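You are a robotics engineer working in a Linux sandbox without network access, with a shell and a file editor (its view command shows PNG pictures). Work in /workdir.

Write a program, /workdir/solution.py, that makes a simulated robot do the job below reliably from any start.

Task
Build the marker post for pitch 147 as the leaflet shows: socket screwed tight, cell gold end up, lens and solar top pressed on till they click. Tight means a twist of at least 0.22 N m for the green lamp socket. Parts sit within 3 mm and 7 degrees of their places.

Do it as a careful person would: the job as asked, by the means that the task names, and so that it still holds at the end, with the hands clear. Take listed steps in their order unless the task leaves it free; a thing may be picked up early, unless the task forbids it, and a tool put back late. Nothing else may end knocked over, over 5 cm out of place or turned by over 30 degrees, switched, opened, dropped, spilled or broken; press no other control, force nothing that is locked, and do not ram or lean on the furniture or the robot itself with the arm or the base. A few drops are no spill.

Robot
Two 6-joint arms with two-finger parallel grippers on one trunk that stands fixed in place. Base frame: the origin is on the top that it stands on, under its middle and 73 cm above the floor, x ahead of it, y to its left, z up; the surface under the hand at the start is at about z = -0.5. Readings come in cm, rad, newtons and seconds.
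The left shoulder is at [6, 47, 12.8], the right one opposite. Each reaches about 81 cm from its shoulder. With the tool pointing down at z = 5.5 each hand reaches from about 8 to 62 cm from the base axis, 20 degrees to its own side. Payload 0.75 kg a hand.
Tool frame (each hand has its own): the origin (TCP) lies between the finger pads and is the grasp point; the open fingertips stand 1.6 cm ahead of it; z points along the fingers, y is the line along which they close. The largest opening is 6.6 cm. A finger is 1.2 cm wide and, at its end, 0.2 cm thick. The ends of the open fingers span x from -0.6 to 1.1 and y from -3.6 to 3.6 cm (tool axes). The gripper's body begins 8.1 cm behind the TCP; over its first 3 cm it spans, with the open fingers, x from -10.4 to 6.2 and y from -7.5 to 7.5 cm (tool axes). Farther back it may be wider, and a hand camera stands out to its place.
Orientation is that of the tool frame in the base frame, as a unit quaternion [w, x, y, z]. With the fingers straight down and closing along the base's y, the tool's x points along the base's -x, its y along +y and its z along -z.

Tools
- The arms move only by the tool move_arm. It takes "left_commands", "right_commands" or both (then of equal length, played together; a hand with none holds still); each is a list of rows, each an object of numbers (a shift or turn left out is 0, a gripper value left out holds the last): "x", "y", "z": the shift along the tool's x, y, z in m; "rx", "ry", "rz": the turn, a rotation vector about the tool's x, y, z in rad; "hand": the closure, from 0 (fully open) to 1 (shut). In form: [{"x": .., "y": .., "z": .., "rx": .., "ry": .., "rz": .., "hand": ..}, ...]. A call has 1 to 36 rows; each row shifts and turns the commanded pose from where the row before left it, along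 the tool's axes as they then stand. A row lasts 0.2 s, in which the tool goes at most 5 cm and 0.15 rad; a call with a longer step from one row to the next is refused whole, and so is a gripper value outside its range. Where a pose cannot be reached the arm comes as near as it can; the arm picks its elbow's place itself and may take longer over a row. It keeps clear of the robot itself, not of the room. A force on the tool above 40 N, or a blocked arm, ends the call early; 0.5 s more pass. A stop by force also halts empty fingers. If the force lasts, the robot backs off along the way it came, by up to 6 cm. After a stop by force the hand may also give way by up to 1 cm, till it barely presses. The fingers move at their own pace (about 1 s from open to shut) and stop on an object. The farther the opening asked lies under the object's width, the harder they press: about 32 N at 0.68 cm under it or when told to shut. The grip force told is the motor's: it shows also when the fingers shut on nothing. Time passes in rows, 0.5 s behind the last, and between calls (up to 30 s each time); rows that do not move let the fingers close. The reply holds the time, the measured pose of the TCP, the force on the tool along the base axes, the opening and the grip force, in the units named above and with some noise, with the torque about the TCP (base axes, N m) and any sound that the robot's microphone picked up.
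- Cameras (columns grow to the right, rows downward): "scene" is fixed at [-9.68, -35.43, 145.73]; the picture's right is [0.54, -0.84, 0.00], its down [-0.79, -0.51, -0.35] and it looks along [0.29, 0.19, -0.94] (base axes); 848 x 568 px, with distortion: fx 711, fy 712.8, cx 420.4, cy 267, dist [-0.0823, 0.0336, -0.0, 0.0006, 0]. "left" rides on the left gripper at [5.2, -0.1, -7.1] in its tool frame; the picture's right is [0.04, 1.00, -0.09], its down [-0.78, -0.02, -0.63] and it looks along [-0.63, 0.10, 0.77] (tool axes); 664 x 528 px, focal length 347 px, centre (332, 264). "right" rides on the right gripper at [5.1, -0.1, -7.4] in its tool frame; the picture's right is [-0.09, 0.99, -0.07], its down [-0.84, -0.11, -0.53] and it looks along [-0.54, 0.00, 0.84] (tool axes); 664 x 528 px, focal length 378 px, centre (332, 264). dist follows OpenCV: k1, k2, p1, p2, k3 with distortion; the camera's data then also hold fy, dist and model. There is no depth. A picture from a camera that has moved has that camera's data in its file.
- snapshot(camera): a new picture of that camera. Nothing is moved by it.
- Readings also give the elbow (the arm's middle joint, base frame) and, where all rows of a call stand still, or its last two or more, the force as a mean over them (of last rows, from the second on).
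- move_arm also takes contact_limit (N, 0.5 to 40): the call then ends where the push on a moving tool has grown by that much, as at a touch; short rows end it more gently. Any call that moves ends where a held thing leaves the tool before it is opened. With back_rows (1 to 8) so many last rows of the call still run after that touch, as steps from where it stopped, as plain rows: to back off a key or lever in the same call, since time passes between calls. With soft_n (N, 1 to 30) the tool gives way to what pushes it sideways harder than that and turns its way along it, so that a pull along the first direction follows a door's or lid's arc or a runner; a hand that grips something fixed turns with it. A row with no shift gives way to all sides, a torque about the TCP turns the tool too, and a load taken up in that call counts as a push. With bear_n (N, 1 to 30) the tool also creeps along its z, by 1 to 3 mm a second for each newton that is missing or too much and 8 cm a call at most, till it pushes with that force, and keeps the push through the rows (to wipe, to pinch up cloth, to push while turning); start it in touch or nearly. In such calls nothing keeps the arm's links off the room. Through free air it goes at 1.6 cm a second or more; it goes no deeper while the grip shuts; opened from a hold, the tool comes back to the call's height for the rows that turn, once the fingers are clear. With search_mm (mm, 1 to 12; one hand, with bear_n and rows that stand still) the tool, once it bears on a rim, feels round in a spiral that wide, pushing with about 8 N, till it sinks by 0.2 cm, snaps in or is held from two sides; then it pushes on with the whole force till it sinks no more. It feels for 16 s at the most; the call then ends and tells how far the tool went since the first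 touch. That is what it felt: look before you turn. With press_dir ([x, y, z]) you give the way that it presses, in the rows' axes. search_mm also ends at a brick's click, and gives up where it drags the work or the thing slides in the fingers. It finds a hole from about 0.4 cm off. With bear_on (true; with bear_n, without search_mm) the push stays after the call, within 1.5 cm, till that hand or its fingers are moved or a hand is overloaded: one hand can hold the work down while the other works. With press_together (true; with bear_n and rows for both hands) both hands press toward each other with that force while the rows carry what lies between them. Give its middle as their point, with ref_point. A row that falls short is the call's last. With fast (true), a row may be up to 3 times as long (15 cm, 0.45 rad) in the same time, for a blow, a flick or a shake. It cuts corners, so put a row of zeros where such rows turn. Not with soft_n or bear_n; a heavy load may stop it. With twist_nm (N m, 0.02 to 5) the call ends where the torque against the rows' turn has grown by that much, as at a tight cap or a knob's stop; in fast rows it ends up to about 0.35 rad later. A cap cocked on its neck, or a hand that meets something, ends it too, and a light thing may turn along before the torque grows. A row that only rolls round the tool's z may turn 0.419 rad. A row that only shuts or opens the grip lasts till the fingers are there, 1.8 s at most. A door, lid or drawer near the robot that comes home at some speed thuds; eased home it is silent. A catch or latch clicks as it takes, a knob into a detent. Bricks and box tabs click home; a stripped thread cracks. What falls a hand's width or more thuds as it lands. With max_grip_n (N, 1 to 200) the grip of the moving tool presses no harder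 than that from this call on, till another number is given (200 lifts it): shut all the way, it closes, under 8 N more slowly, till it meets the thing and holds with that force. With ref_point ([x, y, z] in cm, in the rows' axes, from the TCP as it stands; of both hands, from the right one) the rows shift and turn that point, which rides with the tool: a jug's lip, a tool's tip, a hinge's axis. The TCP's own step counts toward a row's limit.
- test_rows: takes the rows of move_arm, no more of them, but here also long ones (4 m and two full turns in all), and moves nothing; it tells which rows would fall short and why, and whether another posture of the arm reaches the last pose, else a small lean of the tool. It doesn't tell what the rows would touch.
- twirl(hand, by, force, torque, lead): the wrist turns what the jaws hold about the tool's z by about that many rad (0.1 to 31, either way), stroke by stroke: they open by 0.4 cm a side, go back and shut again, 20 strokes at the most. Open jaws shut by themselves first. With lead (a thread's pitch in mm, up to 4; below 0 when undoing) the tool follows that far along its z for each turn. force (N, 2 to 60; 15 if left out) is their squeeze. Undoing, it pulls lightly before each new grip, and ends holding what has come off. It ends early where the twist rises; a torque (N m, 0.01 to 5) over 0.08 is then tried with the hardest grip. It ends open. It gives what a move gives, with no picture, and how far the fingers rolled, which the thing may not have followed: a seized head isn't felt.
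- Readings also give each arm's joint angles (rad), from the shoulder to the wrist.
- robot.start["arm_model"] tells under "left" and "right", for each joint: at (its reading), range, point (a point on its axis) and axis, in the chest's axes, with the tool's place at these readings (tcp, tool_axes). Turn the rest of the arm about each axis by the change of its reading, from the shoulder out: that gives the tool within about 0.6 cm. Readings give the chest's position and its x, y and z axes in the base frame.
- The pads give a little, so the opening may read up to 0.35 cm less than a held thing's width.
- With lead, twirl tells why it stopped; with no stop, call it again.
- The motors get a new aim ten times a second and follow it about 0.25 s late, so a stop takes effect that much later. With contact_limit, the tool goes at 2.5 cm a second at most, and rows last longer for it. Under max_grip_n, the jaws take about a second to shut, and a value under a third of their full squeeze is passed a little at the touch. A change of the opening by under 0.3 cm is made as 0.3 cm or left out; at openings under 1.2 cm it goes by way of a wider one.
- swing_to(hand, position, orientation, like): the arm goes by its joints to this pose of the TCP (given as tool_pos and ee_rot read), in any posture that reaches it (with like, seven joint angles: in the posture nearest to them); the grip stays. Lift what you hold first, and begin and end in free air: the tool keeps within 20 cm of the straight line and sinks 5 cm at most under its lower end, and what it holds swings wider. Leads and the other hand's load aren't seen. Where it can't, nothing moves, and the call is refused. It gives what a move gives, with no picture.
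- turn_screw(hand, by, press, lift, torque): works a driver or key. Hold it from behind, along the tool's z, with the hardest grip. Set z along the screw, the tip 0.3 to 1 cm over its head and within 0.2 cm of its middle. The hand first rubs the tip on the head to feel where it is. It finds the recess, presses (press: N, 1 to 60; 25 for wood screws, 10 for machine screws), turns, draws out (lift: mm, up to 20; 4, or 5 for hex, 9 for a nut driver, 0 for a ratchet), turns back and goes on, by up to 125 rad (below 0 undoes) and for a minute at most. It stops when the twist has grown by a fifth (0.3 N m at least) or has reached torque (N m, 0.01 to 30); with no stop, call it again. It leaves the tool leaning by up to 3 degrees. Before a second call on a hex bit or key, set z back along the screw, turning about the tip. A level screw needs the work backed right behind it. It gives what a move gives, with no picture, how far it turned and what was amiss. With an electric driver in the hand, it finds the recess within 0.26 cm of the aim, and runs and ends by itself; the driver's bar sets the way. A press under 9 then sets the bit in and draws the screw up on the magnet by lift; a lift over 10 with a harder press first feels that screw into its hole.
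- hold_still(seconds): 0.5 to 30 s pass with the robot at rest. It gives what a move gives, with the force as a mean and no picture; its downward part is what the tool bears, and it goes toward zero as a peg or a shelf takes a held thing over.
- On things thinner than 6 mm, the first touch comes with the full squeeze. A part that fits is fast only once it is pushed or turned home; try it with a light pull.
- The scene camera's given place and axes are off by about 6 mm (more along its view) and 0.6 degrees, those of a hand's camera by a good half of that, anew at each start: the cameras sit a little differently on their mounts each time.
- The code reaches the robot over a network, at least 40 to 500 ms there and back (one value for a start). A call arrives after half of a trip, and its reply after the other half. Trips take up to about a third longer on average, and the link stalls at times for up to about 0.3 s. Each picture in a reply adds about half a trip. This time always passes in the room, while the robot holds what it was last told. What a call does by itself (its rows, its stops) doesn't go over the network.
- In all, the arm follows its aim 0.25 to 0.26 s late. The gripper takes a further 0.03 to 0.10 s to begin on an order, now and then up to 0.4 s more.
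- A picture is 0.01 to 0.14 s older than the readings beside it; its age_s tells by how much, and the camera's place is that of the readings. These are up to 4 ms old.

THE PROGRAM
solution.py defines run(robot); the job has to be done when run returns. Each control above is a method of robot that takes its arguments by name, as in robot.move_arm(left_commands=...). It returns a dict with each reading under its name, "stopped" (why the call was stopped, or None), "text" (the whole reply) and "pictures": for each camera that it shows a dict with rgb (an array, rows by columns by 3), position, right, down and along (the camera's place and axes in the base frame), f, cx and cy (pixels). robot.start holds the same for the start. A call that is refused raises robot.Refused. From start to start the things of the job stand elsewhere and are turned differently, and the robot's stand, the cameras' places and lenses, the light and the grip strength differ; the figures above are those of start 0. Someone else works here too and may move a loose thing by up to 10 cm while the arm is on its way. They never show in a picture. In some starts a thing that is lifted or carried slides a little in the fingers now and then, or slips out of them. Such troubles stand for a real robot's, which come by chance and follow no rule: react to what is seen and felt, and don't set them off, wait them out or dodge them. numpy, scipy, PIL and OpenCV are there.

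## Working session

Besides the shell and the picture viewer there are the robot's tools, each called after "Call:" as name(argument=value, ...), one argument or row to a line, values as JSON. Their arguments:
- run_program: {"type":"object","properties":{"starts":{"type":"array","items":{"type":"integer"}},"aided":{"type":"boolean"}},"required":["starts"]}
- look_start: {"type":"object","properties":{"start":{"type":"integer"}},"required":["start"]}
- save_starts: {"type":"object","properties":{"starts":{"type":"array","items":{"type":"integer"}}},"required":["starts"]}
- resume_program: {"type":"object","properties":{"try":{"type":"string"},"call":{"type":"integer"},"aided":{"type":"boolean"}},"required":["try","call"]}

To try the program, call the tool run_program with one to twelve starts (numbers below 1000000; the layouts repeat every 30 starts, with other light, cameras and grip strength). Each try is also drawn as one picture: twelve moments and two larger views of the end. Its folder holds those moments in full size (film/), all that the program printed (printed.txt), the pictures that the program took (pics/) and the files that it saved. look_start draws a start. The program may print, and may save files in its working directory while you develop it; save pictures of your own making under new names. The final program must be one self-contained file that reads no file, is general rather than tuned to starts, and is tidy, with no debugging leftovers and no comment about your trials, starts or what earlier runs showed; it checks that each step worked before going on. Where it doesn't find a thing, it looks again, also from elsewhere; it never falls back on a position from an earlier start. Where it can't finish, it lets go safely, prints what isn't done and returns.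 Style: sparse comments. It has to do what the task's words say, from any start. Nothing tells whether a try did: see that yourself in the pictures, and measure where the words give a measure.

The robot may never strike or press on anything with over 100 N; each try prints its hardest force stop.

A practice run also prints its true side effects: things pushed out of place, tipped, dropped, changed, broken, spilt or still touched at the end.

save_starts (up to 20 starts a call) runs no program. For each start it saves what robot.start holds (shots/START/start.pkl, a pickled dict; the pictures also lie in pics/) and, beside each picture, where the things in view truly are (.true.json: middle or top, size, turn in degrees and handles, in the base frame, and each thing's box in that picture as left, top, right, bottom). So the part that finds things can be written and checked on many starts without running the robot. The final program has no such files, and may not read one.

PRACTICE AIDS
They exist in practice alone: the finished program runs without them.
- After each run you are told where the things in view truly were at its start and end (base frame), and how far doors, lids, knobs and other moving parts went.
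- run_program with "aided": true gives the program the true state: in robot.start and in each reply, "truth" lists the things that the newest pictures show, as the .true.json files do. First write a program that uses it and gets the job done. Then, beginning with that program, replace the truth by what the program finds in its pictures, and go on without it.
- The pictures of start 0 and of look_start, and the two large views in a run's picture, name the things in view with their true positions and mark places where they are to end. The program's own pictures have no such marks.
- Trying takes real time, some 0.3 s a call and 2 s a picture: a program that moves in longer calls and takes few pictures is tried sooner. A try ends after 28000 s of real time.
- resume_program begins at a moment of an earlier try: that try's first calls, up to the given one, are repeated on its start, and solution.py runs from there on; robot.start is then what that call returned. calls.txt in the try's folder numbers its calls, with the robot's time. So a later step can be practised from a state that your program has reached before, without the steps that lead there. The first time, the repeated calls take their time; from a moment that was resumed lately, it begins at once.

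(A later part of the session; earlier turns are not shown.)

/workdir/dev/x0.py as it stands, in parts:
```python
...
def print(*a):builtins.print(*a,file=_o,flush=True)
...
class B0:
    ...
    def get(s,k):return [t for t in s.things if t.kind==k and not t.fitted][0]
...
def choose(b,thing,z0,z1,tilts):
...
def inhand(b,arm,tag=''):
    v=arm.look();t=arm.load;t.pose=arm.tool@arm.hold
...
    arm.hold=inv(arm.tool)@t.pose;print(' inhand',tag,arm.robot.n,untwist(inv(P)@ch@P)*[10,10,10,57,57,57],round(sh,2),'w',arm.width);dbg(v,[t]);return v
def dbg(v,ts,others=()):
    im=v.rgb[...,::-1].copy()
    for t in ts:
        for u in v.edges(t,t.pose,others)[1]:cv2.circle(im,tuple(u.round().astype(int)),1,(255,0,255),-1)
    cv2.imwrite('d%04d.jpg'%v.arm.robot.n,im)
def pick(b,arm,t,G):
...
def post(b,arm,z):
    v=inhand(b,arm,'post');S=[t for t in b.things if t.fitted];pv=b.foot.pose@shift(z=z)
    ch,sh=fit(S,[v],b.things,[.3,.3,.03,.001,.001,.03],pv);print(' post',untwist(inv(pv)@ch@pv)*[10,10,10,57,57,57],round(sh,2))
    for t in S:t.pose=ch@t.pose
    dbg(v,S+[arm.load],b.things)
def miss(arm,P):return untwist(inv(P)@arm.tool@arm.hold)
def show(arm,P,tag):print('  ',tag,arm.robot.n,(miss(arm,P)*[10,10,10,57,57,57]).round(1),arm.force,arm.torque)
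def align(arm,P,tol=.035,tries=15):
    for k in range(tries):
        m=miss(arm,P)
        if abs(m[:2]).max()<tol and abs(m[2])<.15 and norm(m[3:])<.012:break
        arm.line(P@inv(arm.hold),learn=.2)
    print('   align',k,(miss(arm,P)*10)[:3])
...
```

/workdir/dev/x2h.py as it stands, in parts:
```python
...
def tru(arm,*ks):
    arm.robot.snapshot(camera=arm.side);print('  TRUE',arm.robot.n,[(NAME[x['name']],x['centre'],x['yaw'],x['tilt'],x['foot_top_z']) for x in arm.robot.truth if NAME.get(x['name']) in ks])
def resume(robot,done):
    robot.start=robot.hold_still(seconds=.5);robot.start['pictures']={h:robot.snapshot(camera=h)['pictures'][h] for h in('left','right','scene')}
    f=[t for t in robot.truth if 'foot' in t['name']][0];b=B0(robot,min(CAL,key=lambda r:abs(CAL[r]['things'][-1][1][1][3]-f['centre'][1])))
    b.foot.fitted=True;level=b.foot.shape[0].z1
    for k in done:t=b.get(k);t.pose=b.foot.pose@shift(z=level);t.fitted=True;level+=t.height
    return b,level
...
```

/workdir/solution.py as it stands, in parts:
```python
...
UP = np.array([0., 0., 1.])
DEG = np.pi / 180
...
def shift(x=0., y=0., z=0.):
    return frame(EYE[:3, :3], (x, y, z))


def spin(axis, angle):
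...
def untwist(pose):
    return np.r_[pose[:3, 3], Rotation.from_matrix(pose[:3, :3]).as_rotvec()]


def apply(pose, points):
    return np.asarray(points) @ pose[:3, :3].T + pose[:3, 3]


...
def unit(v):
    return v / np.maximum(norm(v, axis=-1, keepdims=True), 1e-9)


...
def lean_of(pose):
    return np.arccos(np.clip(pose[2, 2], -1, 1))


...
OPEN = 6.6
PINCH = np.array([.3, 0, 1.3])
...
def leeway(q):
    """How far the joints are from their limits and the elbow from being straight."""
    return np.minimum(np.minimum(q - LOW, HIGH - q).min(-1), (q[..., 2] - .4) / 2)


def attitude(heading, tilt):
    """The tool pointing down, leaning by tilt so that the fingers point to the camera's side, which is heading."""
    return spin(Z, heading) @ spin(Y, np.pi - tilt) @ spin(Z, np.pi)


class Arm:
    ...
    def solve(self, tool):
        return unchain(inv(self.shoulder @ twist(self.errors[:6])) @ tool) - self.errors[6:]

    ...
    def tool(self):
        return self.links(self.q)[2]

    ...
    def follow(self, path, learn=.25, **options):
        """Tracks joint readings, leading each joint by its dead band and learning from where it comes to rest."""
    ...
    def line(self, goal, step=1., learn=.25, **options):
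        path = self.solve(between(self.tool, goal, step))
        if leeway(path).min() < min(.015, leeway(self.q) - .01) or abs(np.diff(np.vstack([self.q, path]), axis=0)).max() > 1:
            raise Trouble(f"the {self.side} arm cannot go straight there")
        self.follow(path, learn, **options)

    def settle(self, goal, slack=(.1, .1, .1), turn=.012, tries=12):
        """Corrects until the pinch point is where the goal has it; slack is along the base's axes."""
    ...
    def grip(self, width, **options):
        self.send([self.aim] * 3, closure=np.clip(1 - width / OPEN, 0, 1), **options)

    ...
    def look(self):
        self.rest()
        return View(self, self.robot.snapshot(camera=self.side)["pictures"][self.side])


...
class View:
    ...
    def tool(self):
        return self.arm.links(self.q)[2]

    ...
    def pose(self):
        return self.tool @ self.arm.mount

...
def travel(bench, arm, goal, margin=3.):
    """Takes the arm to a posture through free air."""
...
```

```bash
cd /workdir && cat dev/x0.py dev/x1.py dev/x2h.py dev/x2.py dev/x3.py dev/x4.py dev/util.py
```

```text
import pickle,time,builtins
_o=open('out.txt','w')
def print(*a):builtins.print(*a,file=_o,flush=True)
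np.set_printoptions(precision=2,suppress=True,linewidth=220)
NAME={'black post plinth':'plinth','yellow reflector band':'band','green number block':'green','blue number block':'blue','red number block':'red','white tent block':'tent','grey cover plate':'cover','purple lamp cell':'cell','white light ring':'ring','green lamp socket':'socket','clear lamp lens':'lens','black solar top':'top','marker post foot':'foot'}
class Spy:
    def __init__(s,r):s.r=r;s.start=r.start;s.Refused=r.Refused;s.n=0;s.log=[('start',{},{a:b for a,b in r.start.items() if a!='pictures'})];s.truth=r.start.get('truth')
    def __getattr__(s,k):
        def f(**a):
            s.n+=1;r=getattr(s.r,k)(**a)
            s.log.append((k,a,{x:y for x,y in r.items() if x!='pictures'}))
            if k=='snapshot':s.truth=r.get('truth')
            for l in r['text'].split('\n'):
                if k not in('snapshot',) and not l.startswith(('t:','left_','right_','chest','left joints','right joints')):print('   >>',s.n,k,l[:300])
            return r
        return f
class B0:
    def __init__(s,robot,run):
        s.arms=[Arm(robot,h) for h in('left','right')];c=CAL[run]
        for a in s.arms:
            a.errors=np.array(c[a.side][0]);a.mount=np.array(c[a.side][1])
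        s.scale=c['scale'];s.things=[Thing(k,np.array(T),s.scale) for k,T in c['things']];s.table=s.things[0].pose[2,3]
        L=c['leaf'];T=shift(*L['centre'])@spin(Z,L['yaw']*DEG)
        s.fixtures=[Box(T@shift(0,4,0),np.array(L['size'])/2-[0,4,0],0),Box(T@shift(0,65,0),(200,50,200),0)];s.foot=s.get('foot')
    def get(s,k):return [t for t in s.things if t.kind==k and not t.fitted][0]
def park(b,arm):travel(b,arm,np.array([0,-.9,1.95,0,1.9,arm.q[5]]))
def grasp_pose(thing,heading,tilt):
    low=PINCH[Z]*np.cos(tilt)-PINCH[X]*np.sin(tilt);low=max(1.6*np.cos(tilt)-x*np.sin(tilt) for x in(-.16,.83))-low
    h=max(low+.2,{'socket':1.3,'cell':3.4,'lens':3,'top':1.2}.get(thing.kind,thing.height/2/thing.scale)*thing.scale)
    return shift(z=h)@spin(Z,heading)@shift(x=-.2*thing.square)@attitude(0,tilt)@shift(*-PINCH)
def choose(b,thing,z0,z1,tilts):
    best=[]
    hs=np.arange(4)*np.pi/2 if thing.square else np.arange(24)*np.pi/12
    for arm in b.arms:
        sp=Space(b,arm,[thing])
        for tilt in tilts:
            G=[grasp_pose(thing,h,tilt*DEG) for h in hs]
            def sc(P,zs):
                q=arm.solve(np.array([[P@shift(z=z)@g for z in zs] for g in G]));return q,np.minimum(leeway(q).min(1),.25)-(abs(np.diff(q,axis=1)).max((1,2))>1)
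            q,l=sc(thing.pose,np.linspace(0,8,5));c=sp.clearance(q,arm.hand_balls(OPEN,False)).min(1);s=np.minimum(l,c*.15)
            q2,l2=sc(b.foot.pose,np.linspace(z0,z1+4,8));l2=l2-.01*q2[:,-1,1]
            best.append((min(s.max(),l2.max())-.004*abs(tilt-tilts[0]),arm,G[s.argmax()],hs[l2.argmax()]-hs[s.argmax()],tilt))
    return max(best,key=lambda x:x[0])
def inhand(b,arm,tag=''):
    v=arm.look();t=arm.load;t.pose=arm.tool@arm.hold
    ch,sh=fit([t],[v],[],([.3,.05,.3,.02,.1,.02] if t.square else [.3,.05,.3,.003,.1,.003]),arm.tool@shift(*PINCH),(25,18,12,8,5,3,2,2));t.pose=ch@t.pose;P=arm.tool@shift(*PINCH)
    arm.hold=inv(arm.tool)@t.pose;print(' inhand',tag,arm.robot.n,untwist(inv(P)@ch@P)*[10,10,10,57,57,57],round(sh,2),'w',arm.width);dbg(v,[t]);return v
def dbg(v,ts,others=()):
    im=v.rgb[...,::-1].copy()
    for t in ts:
        for u in v.edges(t,t.pose,others)[1]:cv2.circle(im,tuple(u.round().astype(int)),1,(255,0,255),-1)
    cv2.imwrite('d%04d.jpg'%v.arm.robot.n,im)
def pick(b,arm,t,G):
    for o in b.arms:
        if o is not arm and abs(o.q[0])>.1:park(b,o)
    travel(b,arm,arm.solve(t.pose@shift(z=8)@G))
    for k in range(2):
        v=arm.look();tr=[x for x in arm.robot.truth if NAME.get(x['name'])==t.kind];x=min(tr,key=lambda x:norm(x['centre']-t.middle),default=None)
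        if x is None:arm.robot.snapshot(camera='scene');x=min([x for x in arm.robot.truth if NAME.get(x['name'])==t.kind],key=lambda x:norm(x['centre']-t.middle))
        if norm(x['centre']-t.middle)>1:print('MOVED');t.pose=shift(*x['centre'][:2],b.table)@spin(Z,x['yaw']*DEG);arm.line(shift(z=4)@arm.tool);return False
        ch,sh=fit([t],[v],b.things,[.3,.3,.02,1e-4,1e-4,.05 if t.square else 1e-4]);print(' look',(apply(ch,t.middle)-t.middle)*10,round(sh,2));t.pose=ch@t.pose
        if k==0:arm.line(t.pose@shift(z=3)@G)
    arm.settle(t.pose@shift(z=2)@G,(.15,.15,.5));arm.line(t.pose@shift(z=.4)@G);n=arm.robot.n;ok=arm.settle(t.pose@G,(.1,.1,.08));print(' settle',ok,arm.robot.n-n,arm.force)
    arm.grip(2*t.radius+.4);arm.grip(0);arm.rest();print(' grip',arm.width,2*t.radius,arm.reply[arm.side+'_gripper_force'],(apply(arm.tool,PINCH)-apply(t.pose@G,PINCH))*10)
    arm.load=t;arm.hold=inv(arm.tool)@t.pose;arm.hold[1,3]=0;arm.line(shift(z=8)@arm.tool);inhand(b,arm,'lift');return True
def post(b,arm,z):
    v=inhand(b,arm,'post');S=[t for t in b.things if t.fitted];pv=b.foot.pose@shift(z=z)
    ch,sh=fit(S,[v],b.things,[.3,.3,.03,.001,.001,.03],pv);print(' post',untwist(inv(pv)@ch@pv)*[10,10,10,57,57,57],round(sh,2))
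    for t in S:t.pose=ch@t.pose
    dbg(v,S+[arm.load],b.things)
def miss(arm,P):return untwist(inv(P)@arm.tool@arm.hold)
def show(arm,P,tag):print('  ',tag,arm.robot.n,(miss(arm,P)*[10,10,10,57,57,57]).round(1),arm.force,arm.torque)
def align(arm,P,tol=.035,tries=15):
    for k in range(tries):
        m=miss(arm,P)
        if abs(m[:2]).max()<tol and abs(m[2])<.15 and norm(m[3:])<.012:break
        arm.line(P@inv(arm.hold),learn=.2)
    print('   align',k,(miss(arm,P)*10)[:3])
def begin(b):
    for a in b.arms:
        v=unit((a.shoulder-a.tool)[:3,3]*[1,1,0]);a.line(shift(*4*v+5*UP)@a.tool)
    for a in b.arms:park(b,a)
    b.foot.fitted=True
def square(b,t,level):
    top=b.foot.shape[1].z1;s,arm,G,turn,tilt=choose(b,t,level,top,[40,36,32,25,15] if level>12 else [40,38])
    print(t.kind,arm.side,round(s,2),tilt)
    if s<0:return False
    if not pick(b,arm,t,G):return square(b,t,level)
    P=lambda z:b.foot.pose@shift(z=z)@spin(Z,turn);T=lambda z:P(z)@inv(arm.hold)
    fw=unit(T(0)[:3,2]*[1,1,0]);travel(b,arm,arm.solve(shift(*-2*fw)@T(top+5)));arm.line(shift(*4.3*fw)@T(top+4));post(b,arm,top)
    arm.line(T(top+4));align(arm,P(top+2),.2);arm.line(T(top+.5));post(b,arm,top)
    for peck in range(5):
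        align(arm,P(top+.25));off=np.zeros(2)
        for k in range(8):
            arm.line(P(top-.6)@shift(*off)@inv(arm.hold),.2,learn=0);show(arm,P(top),'push');m=miss(arm,P(top))
            if m[2]<-.35:break
            off-=m[:2]+.06*np.tanh(m[:2]/.02)
        inhand(b,arm,'push')
        if miss(arm,P(top))[2]<-.3:break
    else:raise Trouble('no')
    for z in np.linspace(top-1.5,level+.1,int((top-level)/2.5)+2):arm.line(T(z),.5,learn=0);show(arm,P(z),'down')
    inhand(b,arm,'down');arm.grip(OPEN);arm.load=None;t.pose=P(level);t.fitted=True;arm.line(shift(*-7*fw+3*UP)@arm.tool);return True
def run(robot):
    robot=Spy(robot)
    try:main(robot)
    finally:pickle.dump(robot.log,open('log.pkl','wb'))
def main(robot):
    f=[t for t in robot.truth if 'foot' in t['name']][0];b=B0(robot,min(CAL,key=lambda r:abs(CAL[r]['things'][-1][1][1][3]-f['centre'][1])))
    begin(b);level=b.foot.shape[0].z1
    for k in('plinth','band','green','blue','red','band','tent','cover'):
        t=b.get(k)
        if square(b,t,level):level+=t.height
def run(robot):
    robot=Spy(robot)
    try:main(robot)
    finally:pickle.dump(robot.log,open('log.pkl','wb'))
def tru(arm,*ks):
    arm.robot.snapshot(camera=arm.side);print('  TRUE',arm.robot.n,[(NAME[x['name']],x['centre'],x['yaw'],x['tilt'],x['foot_top_z']) for x in arm.robot.truth if NAME.get(x['name']) in ks])
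def resume(robot,done):
    robot.start=robot.hold_still(seconds=.5);robot.start['pictures']={h:robot.snapshot(camera=h)['pictures'][h] for h in('left','right','scene')}
    f=[t for t in robot.truth if 'foot' in t['name']][0];b=B0(robot,min(CAL,key=lambda r:abs(CAL[r]['things'][-1][1][1][3]-f['centre'][1])))
    b.foot.fitted=True;level=b.foot.shape[0].z1
    for k in done:t=b.get(k);t.pose=b.foot.pose@shift(z=level);t.fitted=True;level+=t.height
    return b,level
def stroke_range(arm,t,P,tilt):
    hs=np.arange(360,-360,-3)*DEG;q=arm.solve(np.array([P@grasp_pose(t,h,tilt) for h in hs]));ok=(leeway(q)>.08)&np.r_[True,abs(np.diff(q,axis=0)).max(1)<.5]
    runs=[list(g) for k,g in itertools.groupby(range(len(hs)),lambda i:ok[i]) if k];return hs[max(runs,key=len,default=[])]
def run(robot):
    robot=Spy(robot)
    try:main(robot)
    finally:pickle.dump(robot.log,open('log.pkl','wb'))
def tru(arm,*ks):
    arm.robot.snapshot(camera=arm.side);print('  TRUE',arm.robot.n,[(NAME[x['name']],x['centre'],x['yaw'],x['tilt'],x['foot_top_z']) for x in arm.robot.truth if NAME.get(x['name']) in ks])
def resume(robot,done):
    robot.start=robot.hold_still(seconds=.5);robot.start['pictures']={h:robot.snapshot(camera=h)['pictures'][h] for h in('left','right','scene')}
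    f=[t for t in robot.truth if 'leaf' in t['name']][0];b=B0(robot,min(CAL,key=lambda r:abs(CAL[r]['leaf']['size'][2]-f['size'][2])))
    b.foot.fitted=True;level=b.foot.shape[0].z1
    for k in done:t=b.get(k);t.pose=b.foot.pose@shift(z=level);t.fitted=True;level+=t.height
    return b,level
def stroke_range(arm,t,P,tilt):
    hs=np.arange(360,-360,-3)*DEG;q=arm.solve(np.array([P@grasp_pose(t,h,tilt) for h in hs]));ok=(leeway(q)>.08)&np.r_[True,abs(np.diff(q,axis=0)).max(1)<.5]
    runs=[list(g) for k,g in itertools.groupby(range(len(hs)),lambda i:ok[i]) if k];return hs[max(runs,key=len,default=[])]
def main(robot):
    b,level=resume(robot,('plinth','band','green','blue','red','band','tent','cover'));t=b.get('socket');top=b.foot.height
    print('level',level,'top',top,'table',b.table)
    s,arm,G,turn,tilt=choose(b,t,level,top,[32,40,25,15]);print(arm.side,s,tilt)
    assert pick(b,arm,t,G)
    o=[a for a in b.arms if a is not arm][0];sg=arm.outward
    travel(b,arm,arm.solve(shift(26,sg*8,36)@attitude(-sg*90*DEG,85*DEG)));travel(b,o,o.solve(shift(26,-sg*8,38)@attitude(sg*90*DEG+np.pi,-55*DEG)));o.look();park(b,o)
    P=lambda z:b.foot.pose@shift(z=z)@spin(Z,turn);T=lambda z:P(z)@inv(arm.hold)
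    fw=unit(T(0)[:3,2]*[1,1,0]);travel(b,arm,arm.solve(shift(*-2*fw)@T(top+4)));arm.line(shift(*4*fw)@T(top+2.5));post(b,arm,top)
    arm.line(T(top+2.5));arm.line(T(top+1));align(arm,P(top+.3));off=np.zeros(2)
    for z in(0,-.3,-.6,-.6,-.9,-.9,-1.2):
        arm.line(P(top+z)@shift(*off)@inv(arm.hold),.2,learn=0);show(arm,P(top),'push');m=miss(arm,P(top));off-=.5*m[:2]
    inhand(b,arm);tru(arm,'socket','foot');z=top+miss(arm,P(top))[2];arm.line(T(z),learn=0)
    arm.grip(OPEN);arm.load=None;t.pose=P(z);t.fitted=True;tru(arm,'socket','foot');arm.line(shift(z=5)@arm.tool)
    print([(a,len(stroke_range(arm,t,P(z+4),a*DEG))*3) for a in range(-45,46,5)])
    tilt=-30*DEG;hs=stroke_range(arm,t,P(z+4),tilt);g=lambda h,dz=0:P(z+dz)@grasp_pose(t,h,tilt)
    travel(b,arm,arm.solve(g(hs[0],4)));arm.line(g(hs[0],.5))
    for k in range(14):
        arm.settle(g(hs[0]),(.07,.07,.15));arm.grip(2*t.radius+.3);arm.grip(0);print('stroke',k,robot.n,arm.width)
        for h in hs[5::5]:
            arm.line(g(h,-.3),learn=0);print('   ',robot.n,round(h/DEG),(untwist(inv(P(z))@arm.tool@inv(g(h))@P(z))*[10,10,10,57,57,57]).round(1),arm.force,arm.torque)
            if abs(arm.torque[2])>.6:break
        tq=arm.torque[2];tru(arm,'socket','foot');arm.grip(OPEN)
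        if abs(tq)>.6:break
        z=[x for x in robot.truth if 'socket' in x['name']][0]['foot_top_z'][0]-b.table
        arm.follow(arm.solve(np.array([g(h) for h in hs[::-1]])))
    tru(arm,'socket','foot');arm.line(shift(z=4)@arm.tool)
def main(robot):
    b,level=resume(robot,('plinth','band','green','blue','red','band','tent','cover'));t=b.get('socket');arm=b.arms[0]
    P=lambda z:b.foot.pose@shift(z=z);z=22.2;t.pose=P(z);t.fitted=True
    tilt=-40*DEG;hs=stroke_range(arm,t,P(z+1),tilt);g=lambda h,dz=0:P(z+dz)@grasp_pose(t,h,tilt)
    travel(b,arm,arm.solve(g(hs[len(hs)//2],4)));arm.look();arm.line(g(hs[len(hs)//2]));arm.follow(arm.solve(np.array([g(h) for h in hs[len(hs)//2::-1]])))
    for k in range(12):
        arm.settle(g(hs[0]),(.1,.1,.2));arm.grip(2*t.radius+.3);arm.grip(0);print('stroke',k,robot.n,arm.width)
        for h in hs[2::2]:
            arm.line(g(h,-.1),learn=0);print('   ',robot.n,round(h/DEG),(untwist(inv(P(z))@arm.tool@inv(g(h))@P(z))*[10,10,10,57,57,57]).round(1),arm.force,arm.torque)
            if abs(arm.torque[2])>.2:tru(arm,'socket','foot')
            if abs(arm.torque[2])>.9:break
        tq=arm.torque[2];tru(arm,'socket','foot');arm.grip(OPEN)
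        if abs(tq)>.3:break
        z=[x for x in robot.truth if 'socket' in x['name']][0]['foot_top_z'][0]-b.table
        arm.follow(arm.solve(np.array([g(h) for h in hs[::-1]])))
    tru(arm,'socket','foot');arm.line(shift(z=3)@arm.tool)
def main(robot):
    b,level=resume(robot,('plinth','band','green','blue','red','band','tent','cover'));S=b.get('socket');z0=21.9;S.pose=b.foot.pose@shift(z=z0);S.fitted=True;k=b.scale
    for kind,entry,seat in(('cell',z0+3*k,z0+1.7*k),('ring',z0+6.6*k,z0+3*k),('lens',z0+7*k,z0+2.2*k),('top',z0+7.4*k,z0+6.7*k)):
        t=b.get(kind)
        while True:
            s,arm,G,turn,tilt=choose(b,t,seat,entry-1,[-35,-40,-45,-30,-25]);print(kind,arm.side,s,tilt)
            if pick(b,arm,t,G):break
        P=lambda z:b.foot.pose@shift(z=z)@spin(Z,turn);T=lambda z:P(z)@inv(arm.hold)
        travel(b,arm,arm.solve(T(entry+3.5)));arm.line(T(entry+1.5));post(b,arm,z0+2);print('  est',t.middle,lean_of(t.pose)/DEG,b.foot.middle);tru(arm,kind,'foot')
        align(arm,P(entry+.4),.07,8);off=np.zeros(3)
        zs=list(np.arange(entry-.2,seat-.3,-.4))+([] if kind in('cell','ring') else list(seat-.4*np.arange(1,20)))
        for z in zs:
            arm.line(P(z)@shift(*off)@inv(arm.hold),.2,learn=0);show(arm,P(seat),'push %.1f'%(z-seat));m=miss(arm,P(z));off[:2]-=.6*m[:2]
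            if z<seat and kind in('lens','top'):tru(arm,kind,'foot')
            if 'click' in arm.reply['text'] or arm.force[2]>30:break
        inhand(b,arm);tru(arm,kind,'foot');arm.line(arm.tool,.5,learn=0)
        arm.grip(min(OPEN,2*t.radius+2));arm.load=None;t.pose=P(seat);t.fitted=True;tru(arm,kind,'foot');fw=unit(arm.tool[:3,2]*[1,1,0]);arm.line(shift(*-5*fw+2*UP)@arm.tool);arm.grip(OPEN);dbg(arm.look(),[x for x in b.things if x.fitted],b.things)
    park(b,arm)
import pickle,json,numpy as np,cv2
from scipy.spatial.transform import Rotation as Ro
from dev.mont import mont
np.set_printoptions(precision=3,suppress=True,linewidth=200)
def load(i):
    s=pickle.load(open(f'/workdir/shots/{i}/start.pkl','rb'))
    t=json.load(open(f'/workdir/shots/{i}/pics/000_scene.true.json'))['things']
    return s,t
def proj(c,P):
    P=np.asarray(P,float)-c['position']
    x=P@c['right']/(P@c['along']);y=P@c['down']/(P@c['along'])
    if c.get('dist') is not None:
        k1,k2,p1,p2,k3=c['dist'];r=x*x+y*y;g=1+k1*r+k2*r*r+k3*r**3
        x,y=x*g+2*p1*x*y+p2*(r+2*x*x),y*g+p1*(r+2*y*y)+2*p2*x*y
    return np.stack([x*c['f']+c['cx'],y*c.get('fy',c['f'])+c['cy']],-1)
def shots(run):
    L=pickle.load(open(f'/workdir/runs/{run}/log.pkl','rb'));out=[];last=None
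    for n,k,r in L:
        if 'left_tool_pos' in r:last=r
        for h,p in r['pictures'].items():out.append((h,p,last,r.get('truth')))
    return out
def M4(R,p):
    T=np.eye(4);T[:3,:3]=R;T[:3,3]=p;return T
def toolT(r,h):return M4(Ro.from_quat(r[h+'_ee_rot'],scalar_first=True).as_matrix(),r[h+'_tool_pos'])
def camT(c):return M4(Ro.from_matrix(np.stack([c['right'],c['down'],c['along']],1)).as_matrix(),c['position'])
```

View /workdir/start0/pics/000_scene.png

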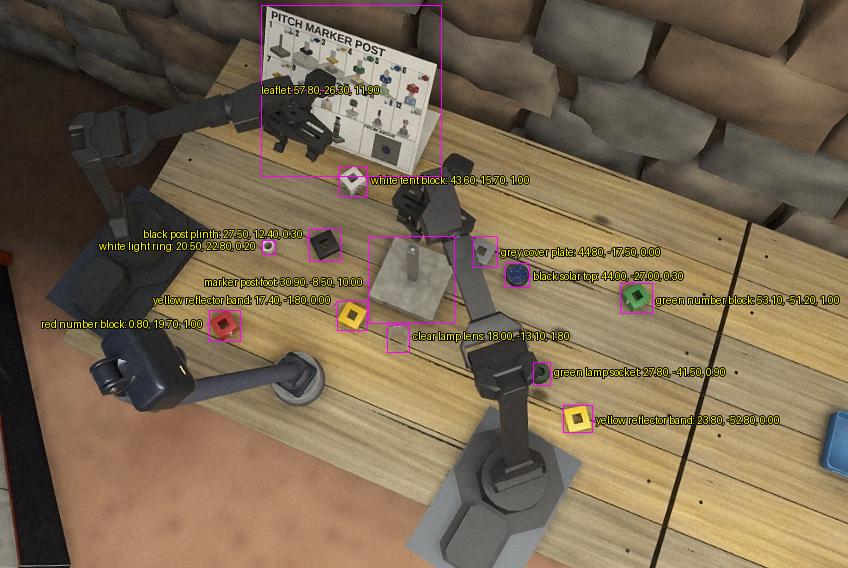

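```bash
cd /workdir && cat > dev/x4.py <<'EOF'
def main(robot):
    b,level=resume(robot,('plinth','band','green','blue','red','band','tent','cover'));S=b.get('socket');z0=21.9;S.pose=b.foot.pose@shift(z=z0);S.fitted=True;k=b.scale
    for kind,entry,seat in(('cell',z0+3*k,z0+1.7*k),('ring',z0+6.6*k,z0+3*k),('lens',z0+7*k,z0+2.2*k),('top',z0+7.4*k,z0+6.7*k)):
        t=b.get(kind)
        while True:
            s,arm,G,turn,tilt=choose(b,t,seat,entry-1,[-35,-40,-45,-30,-25]);print(kind,arm.side,s,tilt)
            if pick(b,arm,t,G):break
        P=lambda z:b.foot.pose@shift(z=z)@spin(Z,turn);T=lambda z:P(z)@inv(arm.hold)
        travel(b,arm,arm.solve(T(entry+3.5)));arm.line(T(entry+1.5));post(b,arm,z0+2);print('  est',t.middle,lean_of(t.pose)/DEG,b.foot.middle);tru(arm,kind,'foot')
        align(arm,P(entry+.4),.07,8);off=np.zeros(3)
        zs=list(np.arange(entry-.2,seat-.5,-.4))
        for z in zs:
            arm.line(P(z)@shift(*off)@inv(arm.hold),.2,learn=0);show(arm,P(seat),'push %.1f'%(z-seat));m=miss(arm,P(z));off[:2]=np.clip(off[:2]-.6*m[:2],-.4,.4)
        inhand(b,arm);tru(arm,kind,'foot');arm.line(arm.tool,.5,learn=0)
        arm.grip(min(OPEN,2*t.radius+2));arm.load=None;t.pose=P(seat);t.fitted=True;tru(arm,kind,'foot');fw=unit(arm.tool[:3,2]*[1,1,0]);arm.line(shift(*-5*fw+2*UP)@arm.tool);arm.grip(OPEN);dbg(arm.look(),[x for x in b.things if x.fitted],b.things)
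        if kind in('lens','top'):
            # press with the fingertips
            w=2*2.28*k-.16 if kind=='lens' else 2.
            arm.line(shift(z=4)@arm.tool);arm.grip(w)
            best=None
            for tl in (0,-10,-20,-30):
                hs=np.arange(24)*15*DEG
                Gs=np.array([P(seat+t.height)@attitude(h,tl*DEG)@shift(-.33,0,-1.6) for h in hs]);l=np.minimum(leeway(arm.solve(Gs)),leeway(arm.solve(shift(z=3)@Gs)))
                print('press reach',tl,l.max())
                if l.max()>.1:break
            G=Gs[l.argmax()];travel(b,arm,arm.solve(shift(z=3)@G));arm.settle(shift(z=.6)@G);off=np.zeros(3)
            for d in np.arange(0,8,.4):
                arm.follow([arm.solve(shift(*off-d*UP)@G)],learn=0);m=apply(arm.tool,PINCH)-apply(G,PINCH);print('  press',round(d,1),m*10,untwist(inv(G)@arm.tool)[3:]/DEG,arm.force,arm.width);tru(arm,kind,'foot')
                off[:2]=np.clip(off[:2]-.6*m[:2],-1,1)
                if 'snap' in arm.reply['text'] or 'click' in arm.reply['text'] or norm(arm.force)>33:break
            arm.line(shift(z=3)@G);tru(arm,kind,'foot');arm.grip(OPEN);dbg(arm.look(),[x for x in b.things if x.fitted],b.things)
    park(b,arm)
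EOF
cat src/[a-d]_*.py dev/xcal.py dev/x0.py dev/x2h.py dev/x4.py > solution.py; ls runs
```

```text
003_start0
004_start0
005_start0
005_start2
005_start5
006_start0
007_start0
008_start0
008_start5
009_start0
010_start0
010_start2
010_start5
011_start5
012_start5
013_start5
014_start5
```

Call:
resume_program(
  try="013_start5",
  call=832,
  aided=true,
)

```text
start 5: the program crashed; ended at 1695 s after 213 calls; force stops 0; side effects: post lid is still touched; picture: runs/015_start5/film.png
truly, at the start (base frame, cm): black post plinth middle [32.7, -21.3, 0.2], turned -62.0 degrees; yellow reflector band middle [18.4, -10.6, -0.1], turned 100.0 degrees; green number block middle [43.3, 18.4, 1.0], turned 57.0 degrees; blue number block middle [33.0, 19.4, 1.0], turned 177.0 degrees; red number block middle [58.2, -9.5, 1.0], turned -30.0 degrees; yellow reflector band middle [11.8, 8.7, -0.1], turned 95.0 degrees; white tent block middle [35.9, -36.8, 1.0], turned 23.0 degrees; grey cover plate middle [20.3, 41.2, -0.2], turned 131.0 degrees; purple lamp cell middle [27.7, -39.4, 1.8], turned 79.0 degrees; white light ring middle [48.5, -42.4, 0.1], turned 135.0 degrees; green lamp socket middle [46.8, 0.0, 0.9], turned 125.0 degrees; clear lamp lens middle [18.1, 21.0, 1.9], turned 134.0 degrees; black solar top middle [28.2, 36.8, 0.2], turned 83.0 degrees; marker post foot middle [33.8, -4.2, 10.9], turned -84.0 degrees; leaflet middle [61.2, 26.2, 12.8], turned -83.0 degrees
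truly, at the end (base frame, cm): green number block middle [33.9, -4.3, 7.6], turned 96.0 degrees; blue number block middle [33.8, -4.2, 10.8], turned -84.0 degrees; red number block middle [33.8, -4.2, 14.1], turned 6.0 degrees; yellow reflector band middle [33.9, -4.2, 16.3], turned -175.0 degrees; white tent block middle [33.8, -4.3, 18.6], turned 5.0 degrees; grey cover plate middle [33.9, -4.3, 20.7], turned -85.0 degrees; purple lamp cell middle [33.8, -4.2, 25.4], turned -121.0 degrees; white light ring middle [33.9, -4.2, 25.1], turned -127.0 degrees; green lamp socket middle [33.8, -4.3, 22.8], turned -151.0 degrees; clear lamp lens middle [33.8, -4.3, 26.1], turned 132.0 degrees; black solar top middle [33.8, -4.3, 29.0], turned 114.0 degrees; marker post foot middle [33.8, -4.3, 10.9], turned -84.0 degrees
Traceback (most recent call last):
  File "solution.py", line 770, in run
    try:main(robot)
        ~~~~^^^^^^^
  File "solution.py", line 813, in main
    arm.line(shift(z=3)@G);tru(arm,kind,'foot');arm.grip(OPEN);dbg(arm.look(),[x for x in b.things if x.fitted],b.things)
    ~~~~~~~~^^^^^^^^^^^^^^
  File "solution.py", line 299, in line
    raise Trouble(f"the {self.side} arm cannot go straight there")
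<run_path>.Trouble: the left arm cannot go straight there
```

```bash
cd /workdir && sed -n '/^lens/,$p' runs/015_start5/out.txt | cut -c1-230
```

```text
lens right 0.20975315893236113 -45
 look [-0.08  0.36 -0.02] 0.46
 look [0.01 0.17 0.17] 0.31
 settle True 1 [ 0.2 -6.   1.4]
 grip 4.77 4.952818403233282 33.2 [1.13 1.96 2.23]
 inhand lift 109 [ 0.62 -0.73 -2.34  0.01  2.51 -0.01] 0.43 w 4.77
 inhand post 113 [-0.06  0.42  0.09 -0.01  0.02  0.01] 0.38 w 4.77
 post [-0.39  0.01 -0.18 -0.    0.   -0.  ] 0.43
  est [33.7  -4.54 32.41] 0.27174913451316285 [33.71 -4.37 10.84]
  TRUE 114 [('lens', [33.8, -4.3, 32.4], 127.0, 2, [29.7, 35.1]), ('foot', [33.8, -4.3, 10.9], -84.0, 0, [-0.7, 22.6])]
   align 4 [-0.44 -0.14 -0.12]
   push 4.7 119 [ 0.6 -0.1 46.1  0.2 -0.   0.1] [2.4 3.7 1.9] [-0.07  0.05  0.03]
   push 4.3 120 [ 0.5  0.2 43.   0.1 -0.   0.1] [2.4 4.8 1.3] [-0.06  0.04  0.  ]
   push 3.9 121 [ 0.8  0.5 37.6  0.4 -0.3  0.2] [1.5 3.9 1.5] [-0.09  0.01 -0.01]
   push 3.5 122 [ 0.3 -0.  35.1  0.3 -0.3  0.1] [2.7 2.4 1.7] [-0.12  0.06 -0.02]
   push 3.1 123 [ 0.6  0.5 28.7  0.5 -0.2  0.2] [1.4 3.4 0.8] [-0.09  0.09 -0.01]
   push 2.7 124 [-0.8  0.7 26.2  0.4 -0.2  0.2] [2.5 4.8 1.3] [-0.11 -0.02  0.  ]
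   push 2.3 125 [-1.1 -0.3 22.   0.2 -0.1  0.3] [0.8 1.8 1.1] [-0.04  0.04  0.  ]
   push 1.9 126 [-1.1 -1.2 19.7 -0.1 -0.2  0.3] [0.2 1.2 1.4] [-0.05  0.04 -0.02]
   push 1.5 127 [-1.2 -0.3 15.2  0.2 -0.1  0.2] [1.6 1.7 1.3] [-0.05  0.05 -0.03]
   push 1.1 128 [ 0.   0.2 10.2  0.2 -0.1  0.2] [1.4 1.5 0.7] [-0.11  0.07 -0.02]
   push 0.7 129 [-0.1  0.1  8.9  0.1 -0.1  0.1] [-1.4 -1.2  4.5] [-0.27  0.19  0.01]
   push 0.3 130 [ 0.2 -0.1  3.9 -0.  -0.1  0.1] [0.9 1.3 1.1] [-0.02  0.    0.  ]
   push -0.1 131 [ 0.4 -0.9  2.8 -0.4 -0.1  0.1] [ 0.8 -0.8  7. ] [-0.15  0.09 -0.04]
 inhand  133 [ 0.13  0.14  0.64  0.07 -0.87 -0.08] 0.47 w 4.77
  TRUE 134 [('lens', [33.9, -4.2, 26.2], 128.0, 1, [23.5, 28.9]), ('foot', [33.8, -4.3, 10.9], -84.0, 0, [-0.7, 22.6])]
  TRUE 137 [('lens', [33.8, -4.3, 26.2], 129.0, 0, [23.6, 28.8]), ('foot', [33.8, -4.3, 10.9], -84.0, 0, [-0.7, 22.6])]
press reach 0 -0.10005858150589315
press reach -10 -0.10005858150589315
press reach -20 0.15537629492797184
  press 0.0 [-1.29 -1.19  3.86] [-0.08 -0.47  0.07] [3.1 5.8 4.1] 4.47
  TRUE 148 [('lens', [33.8, -4.3, 26.2], 131.0, 0, [23.6, 28.8]), ('foot', [33.8, -4.3, 10.9], -84.0, 0, [-0.7, 22.6])]
  press 0.4 [0.11 0.38 3.76] [-0.1  -1.24  0.  ] [-1.1 -0.8 14.1] 4.47
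  TRUE 150 [('lens', [33.9, -4.2, 26.2], 131.0, 1, [23.5, 28.8]), ('foot', [33.8, -4.3, 10.9], -84.0, 0, [-0.7, 22.6])]
  press 0.8 [0.65 0.48 3.25] [-0.16 -1.66 -0.05] [-1.2 -0.6 16.8] 4.53
  TRUE 152 [('lens', [33.9, -4.2, 26.1], 131.0, 2, [23.5, 28.8]), ('foot', [33.8, -4.3, 10.9], -84.0, 0, [-0.7, 22.6])]
   >> 153 move_arm heard: snap
  press 1.2 [-0.68 -0.51  2.26] [-0.23 -2.08 -0.12] [-2.2 -1.4 20. ] 4.53
  TRUE 154 [('lens', [33.8, -4.3, 26.1], 132.0, 0, [23.5, 28.7]), ('foot', [33.8, -4.3, 10.9], -84.0, 0, [-0.7, 22.6])]
  TRUE 156 [('lens', [33.8, -4.3, 26.1], 132.0, 0, [23.5, 28.7]), ('foot', [33.8, -4.3, 10.9], -84.0, 0, [-0.7, 22.6])]
top left 0.20683197192358221 -45
 look [-0.28 -0.33 -0.02] 0.51
 look [-0.45 -0.92 -0.22] 0.48
 settle True 3 [ 1.8  0.6 -1.9]
 grip 5.55 5.712453127655564 32.1 [ 0.81 -0.21  0.67]
 inhand lift 178 [ 0.59 -0.02 -0.95 -0.03  0.55  0.03] 0.51 w 5.55
 inhand post 183 [ 0.06 -0.04  0.31  0.01  0.33 -0.01] 0.4 w 5.55
 post [-1.96  0.79 -0.25 -0.   -0.01  0.  ] 0.26
  est [33.64 -4.3  30.9 ] 0.3777696440643391 [33.76 -4.16 10.82]
  TRUE 184 [('top', [33.6, -4.3, 31.0], 113.0, 1, [30.0, 31.9]), ('foot', [33.8, -4.3, 10.9], -84.0, 0, [-0.7, 22.6])]
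   align 6 [-0.4   0.49  0.02]
   push 0.5 191 [-0.8  0.2  2.5 -0.1 -0.  -0.3] [ 4.2 -6.9  2.2] [ 0.09 -0.02  0.02]
   push 0.1 192 [-0.6  0.2  2.5 -0.1  0.3 -0.2] [  6.7 -12.1   2.9] [-0.01 -0.04  0.05]
   push -0.3 193 [-1.   0.2  2.8 -0.2  1.1 -0.1] [  5.2 -10.6   5.4] [-0.01 -0.03 -0.02]
 inhand  195 [-0.36 -0.11 -0.16 -0.08 -1.19  0.08] 0.49 w 5.55
  TRUE 196 [('top', [33.8, -4.2, 29.2], 112.0, 2, [28.1, 30.2]), ('foot', [33.8, -4.3, 10.9], -84.0, 0, [-0.7, 22.6])]
  TRUE 199 [('top', [33.8, -4.3, 29.1], 114.0, 0, [28.2, 30.0]), ('foot', [33.8, -4.3, 10.9], -84.0, 0, [-0.7, 22.6])]
press reach 0 -0.10269358150589315
press reach -10 -0.10269358150589315
press reach -20 -0.10269358150589315
press reach -30 -0.10269358150589315
  press 0.0 [-0.72  1.67  5.16] [-0.01 -0.38 -0.08] [ 3.5 -6.6  7.2] 2.01
  TRUE 209 [('top', [33.8, -4.2, 29.1], 114.0, 0, [28.2, 30.0]), ('foot', [33.8, -4.3, 10.9], -84.0, 0, [-0.7, 22.6])]
  press 0.4 [-0.73  1.75  4.98] [-0.14 -1.   -0.14] [ 3.4 -5.8  9.1] 2.01
  TRUE 211 [('top', [33.8, -4.2, 29.1], 114.0, 0, [28.2, 30.0]), ('foot', [33.8, -4.3, 10.9], -84.0, 0, [-0.7, 22.6])]
   >> 212 move_arm heard: snap
  press 0.8 [-0.27  0.76  3.81] [-0.1  -1.46 -0.06] [-2.9  7.6 13.4] 2.01
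  TRUE 213 [('top', [33.8, -4.3, 29.0], 114.0, 0, [28.1, 29.9]), ('foot', [33.8, -4.3, 10.9], -84.0, 0, [-0.7, 22.6])]
```

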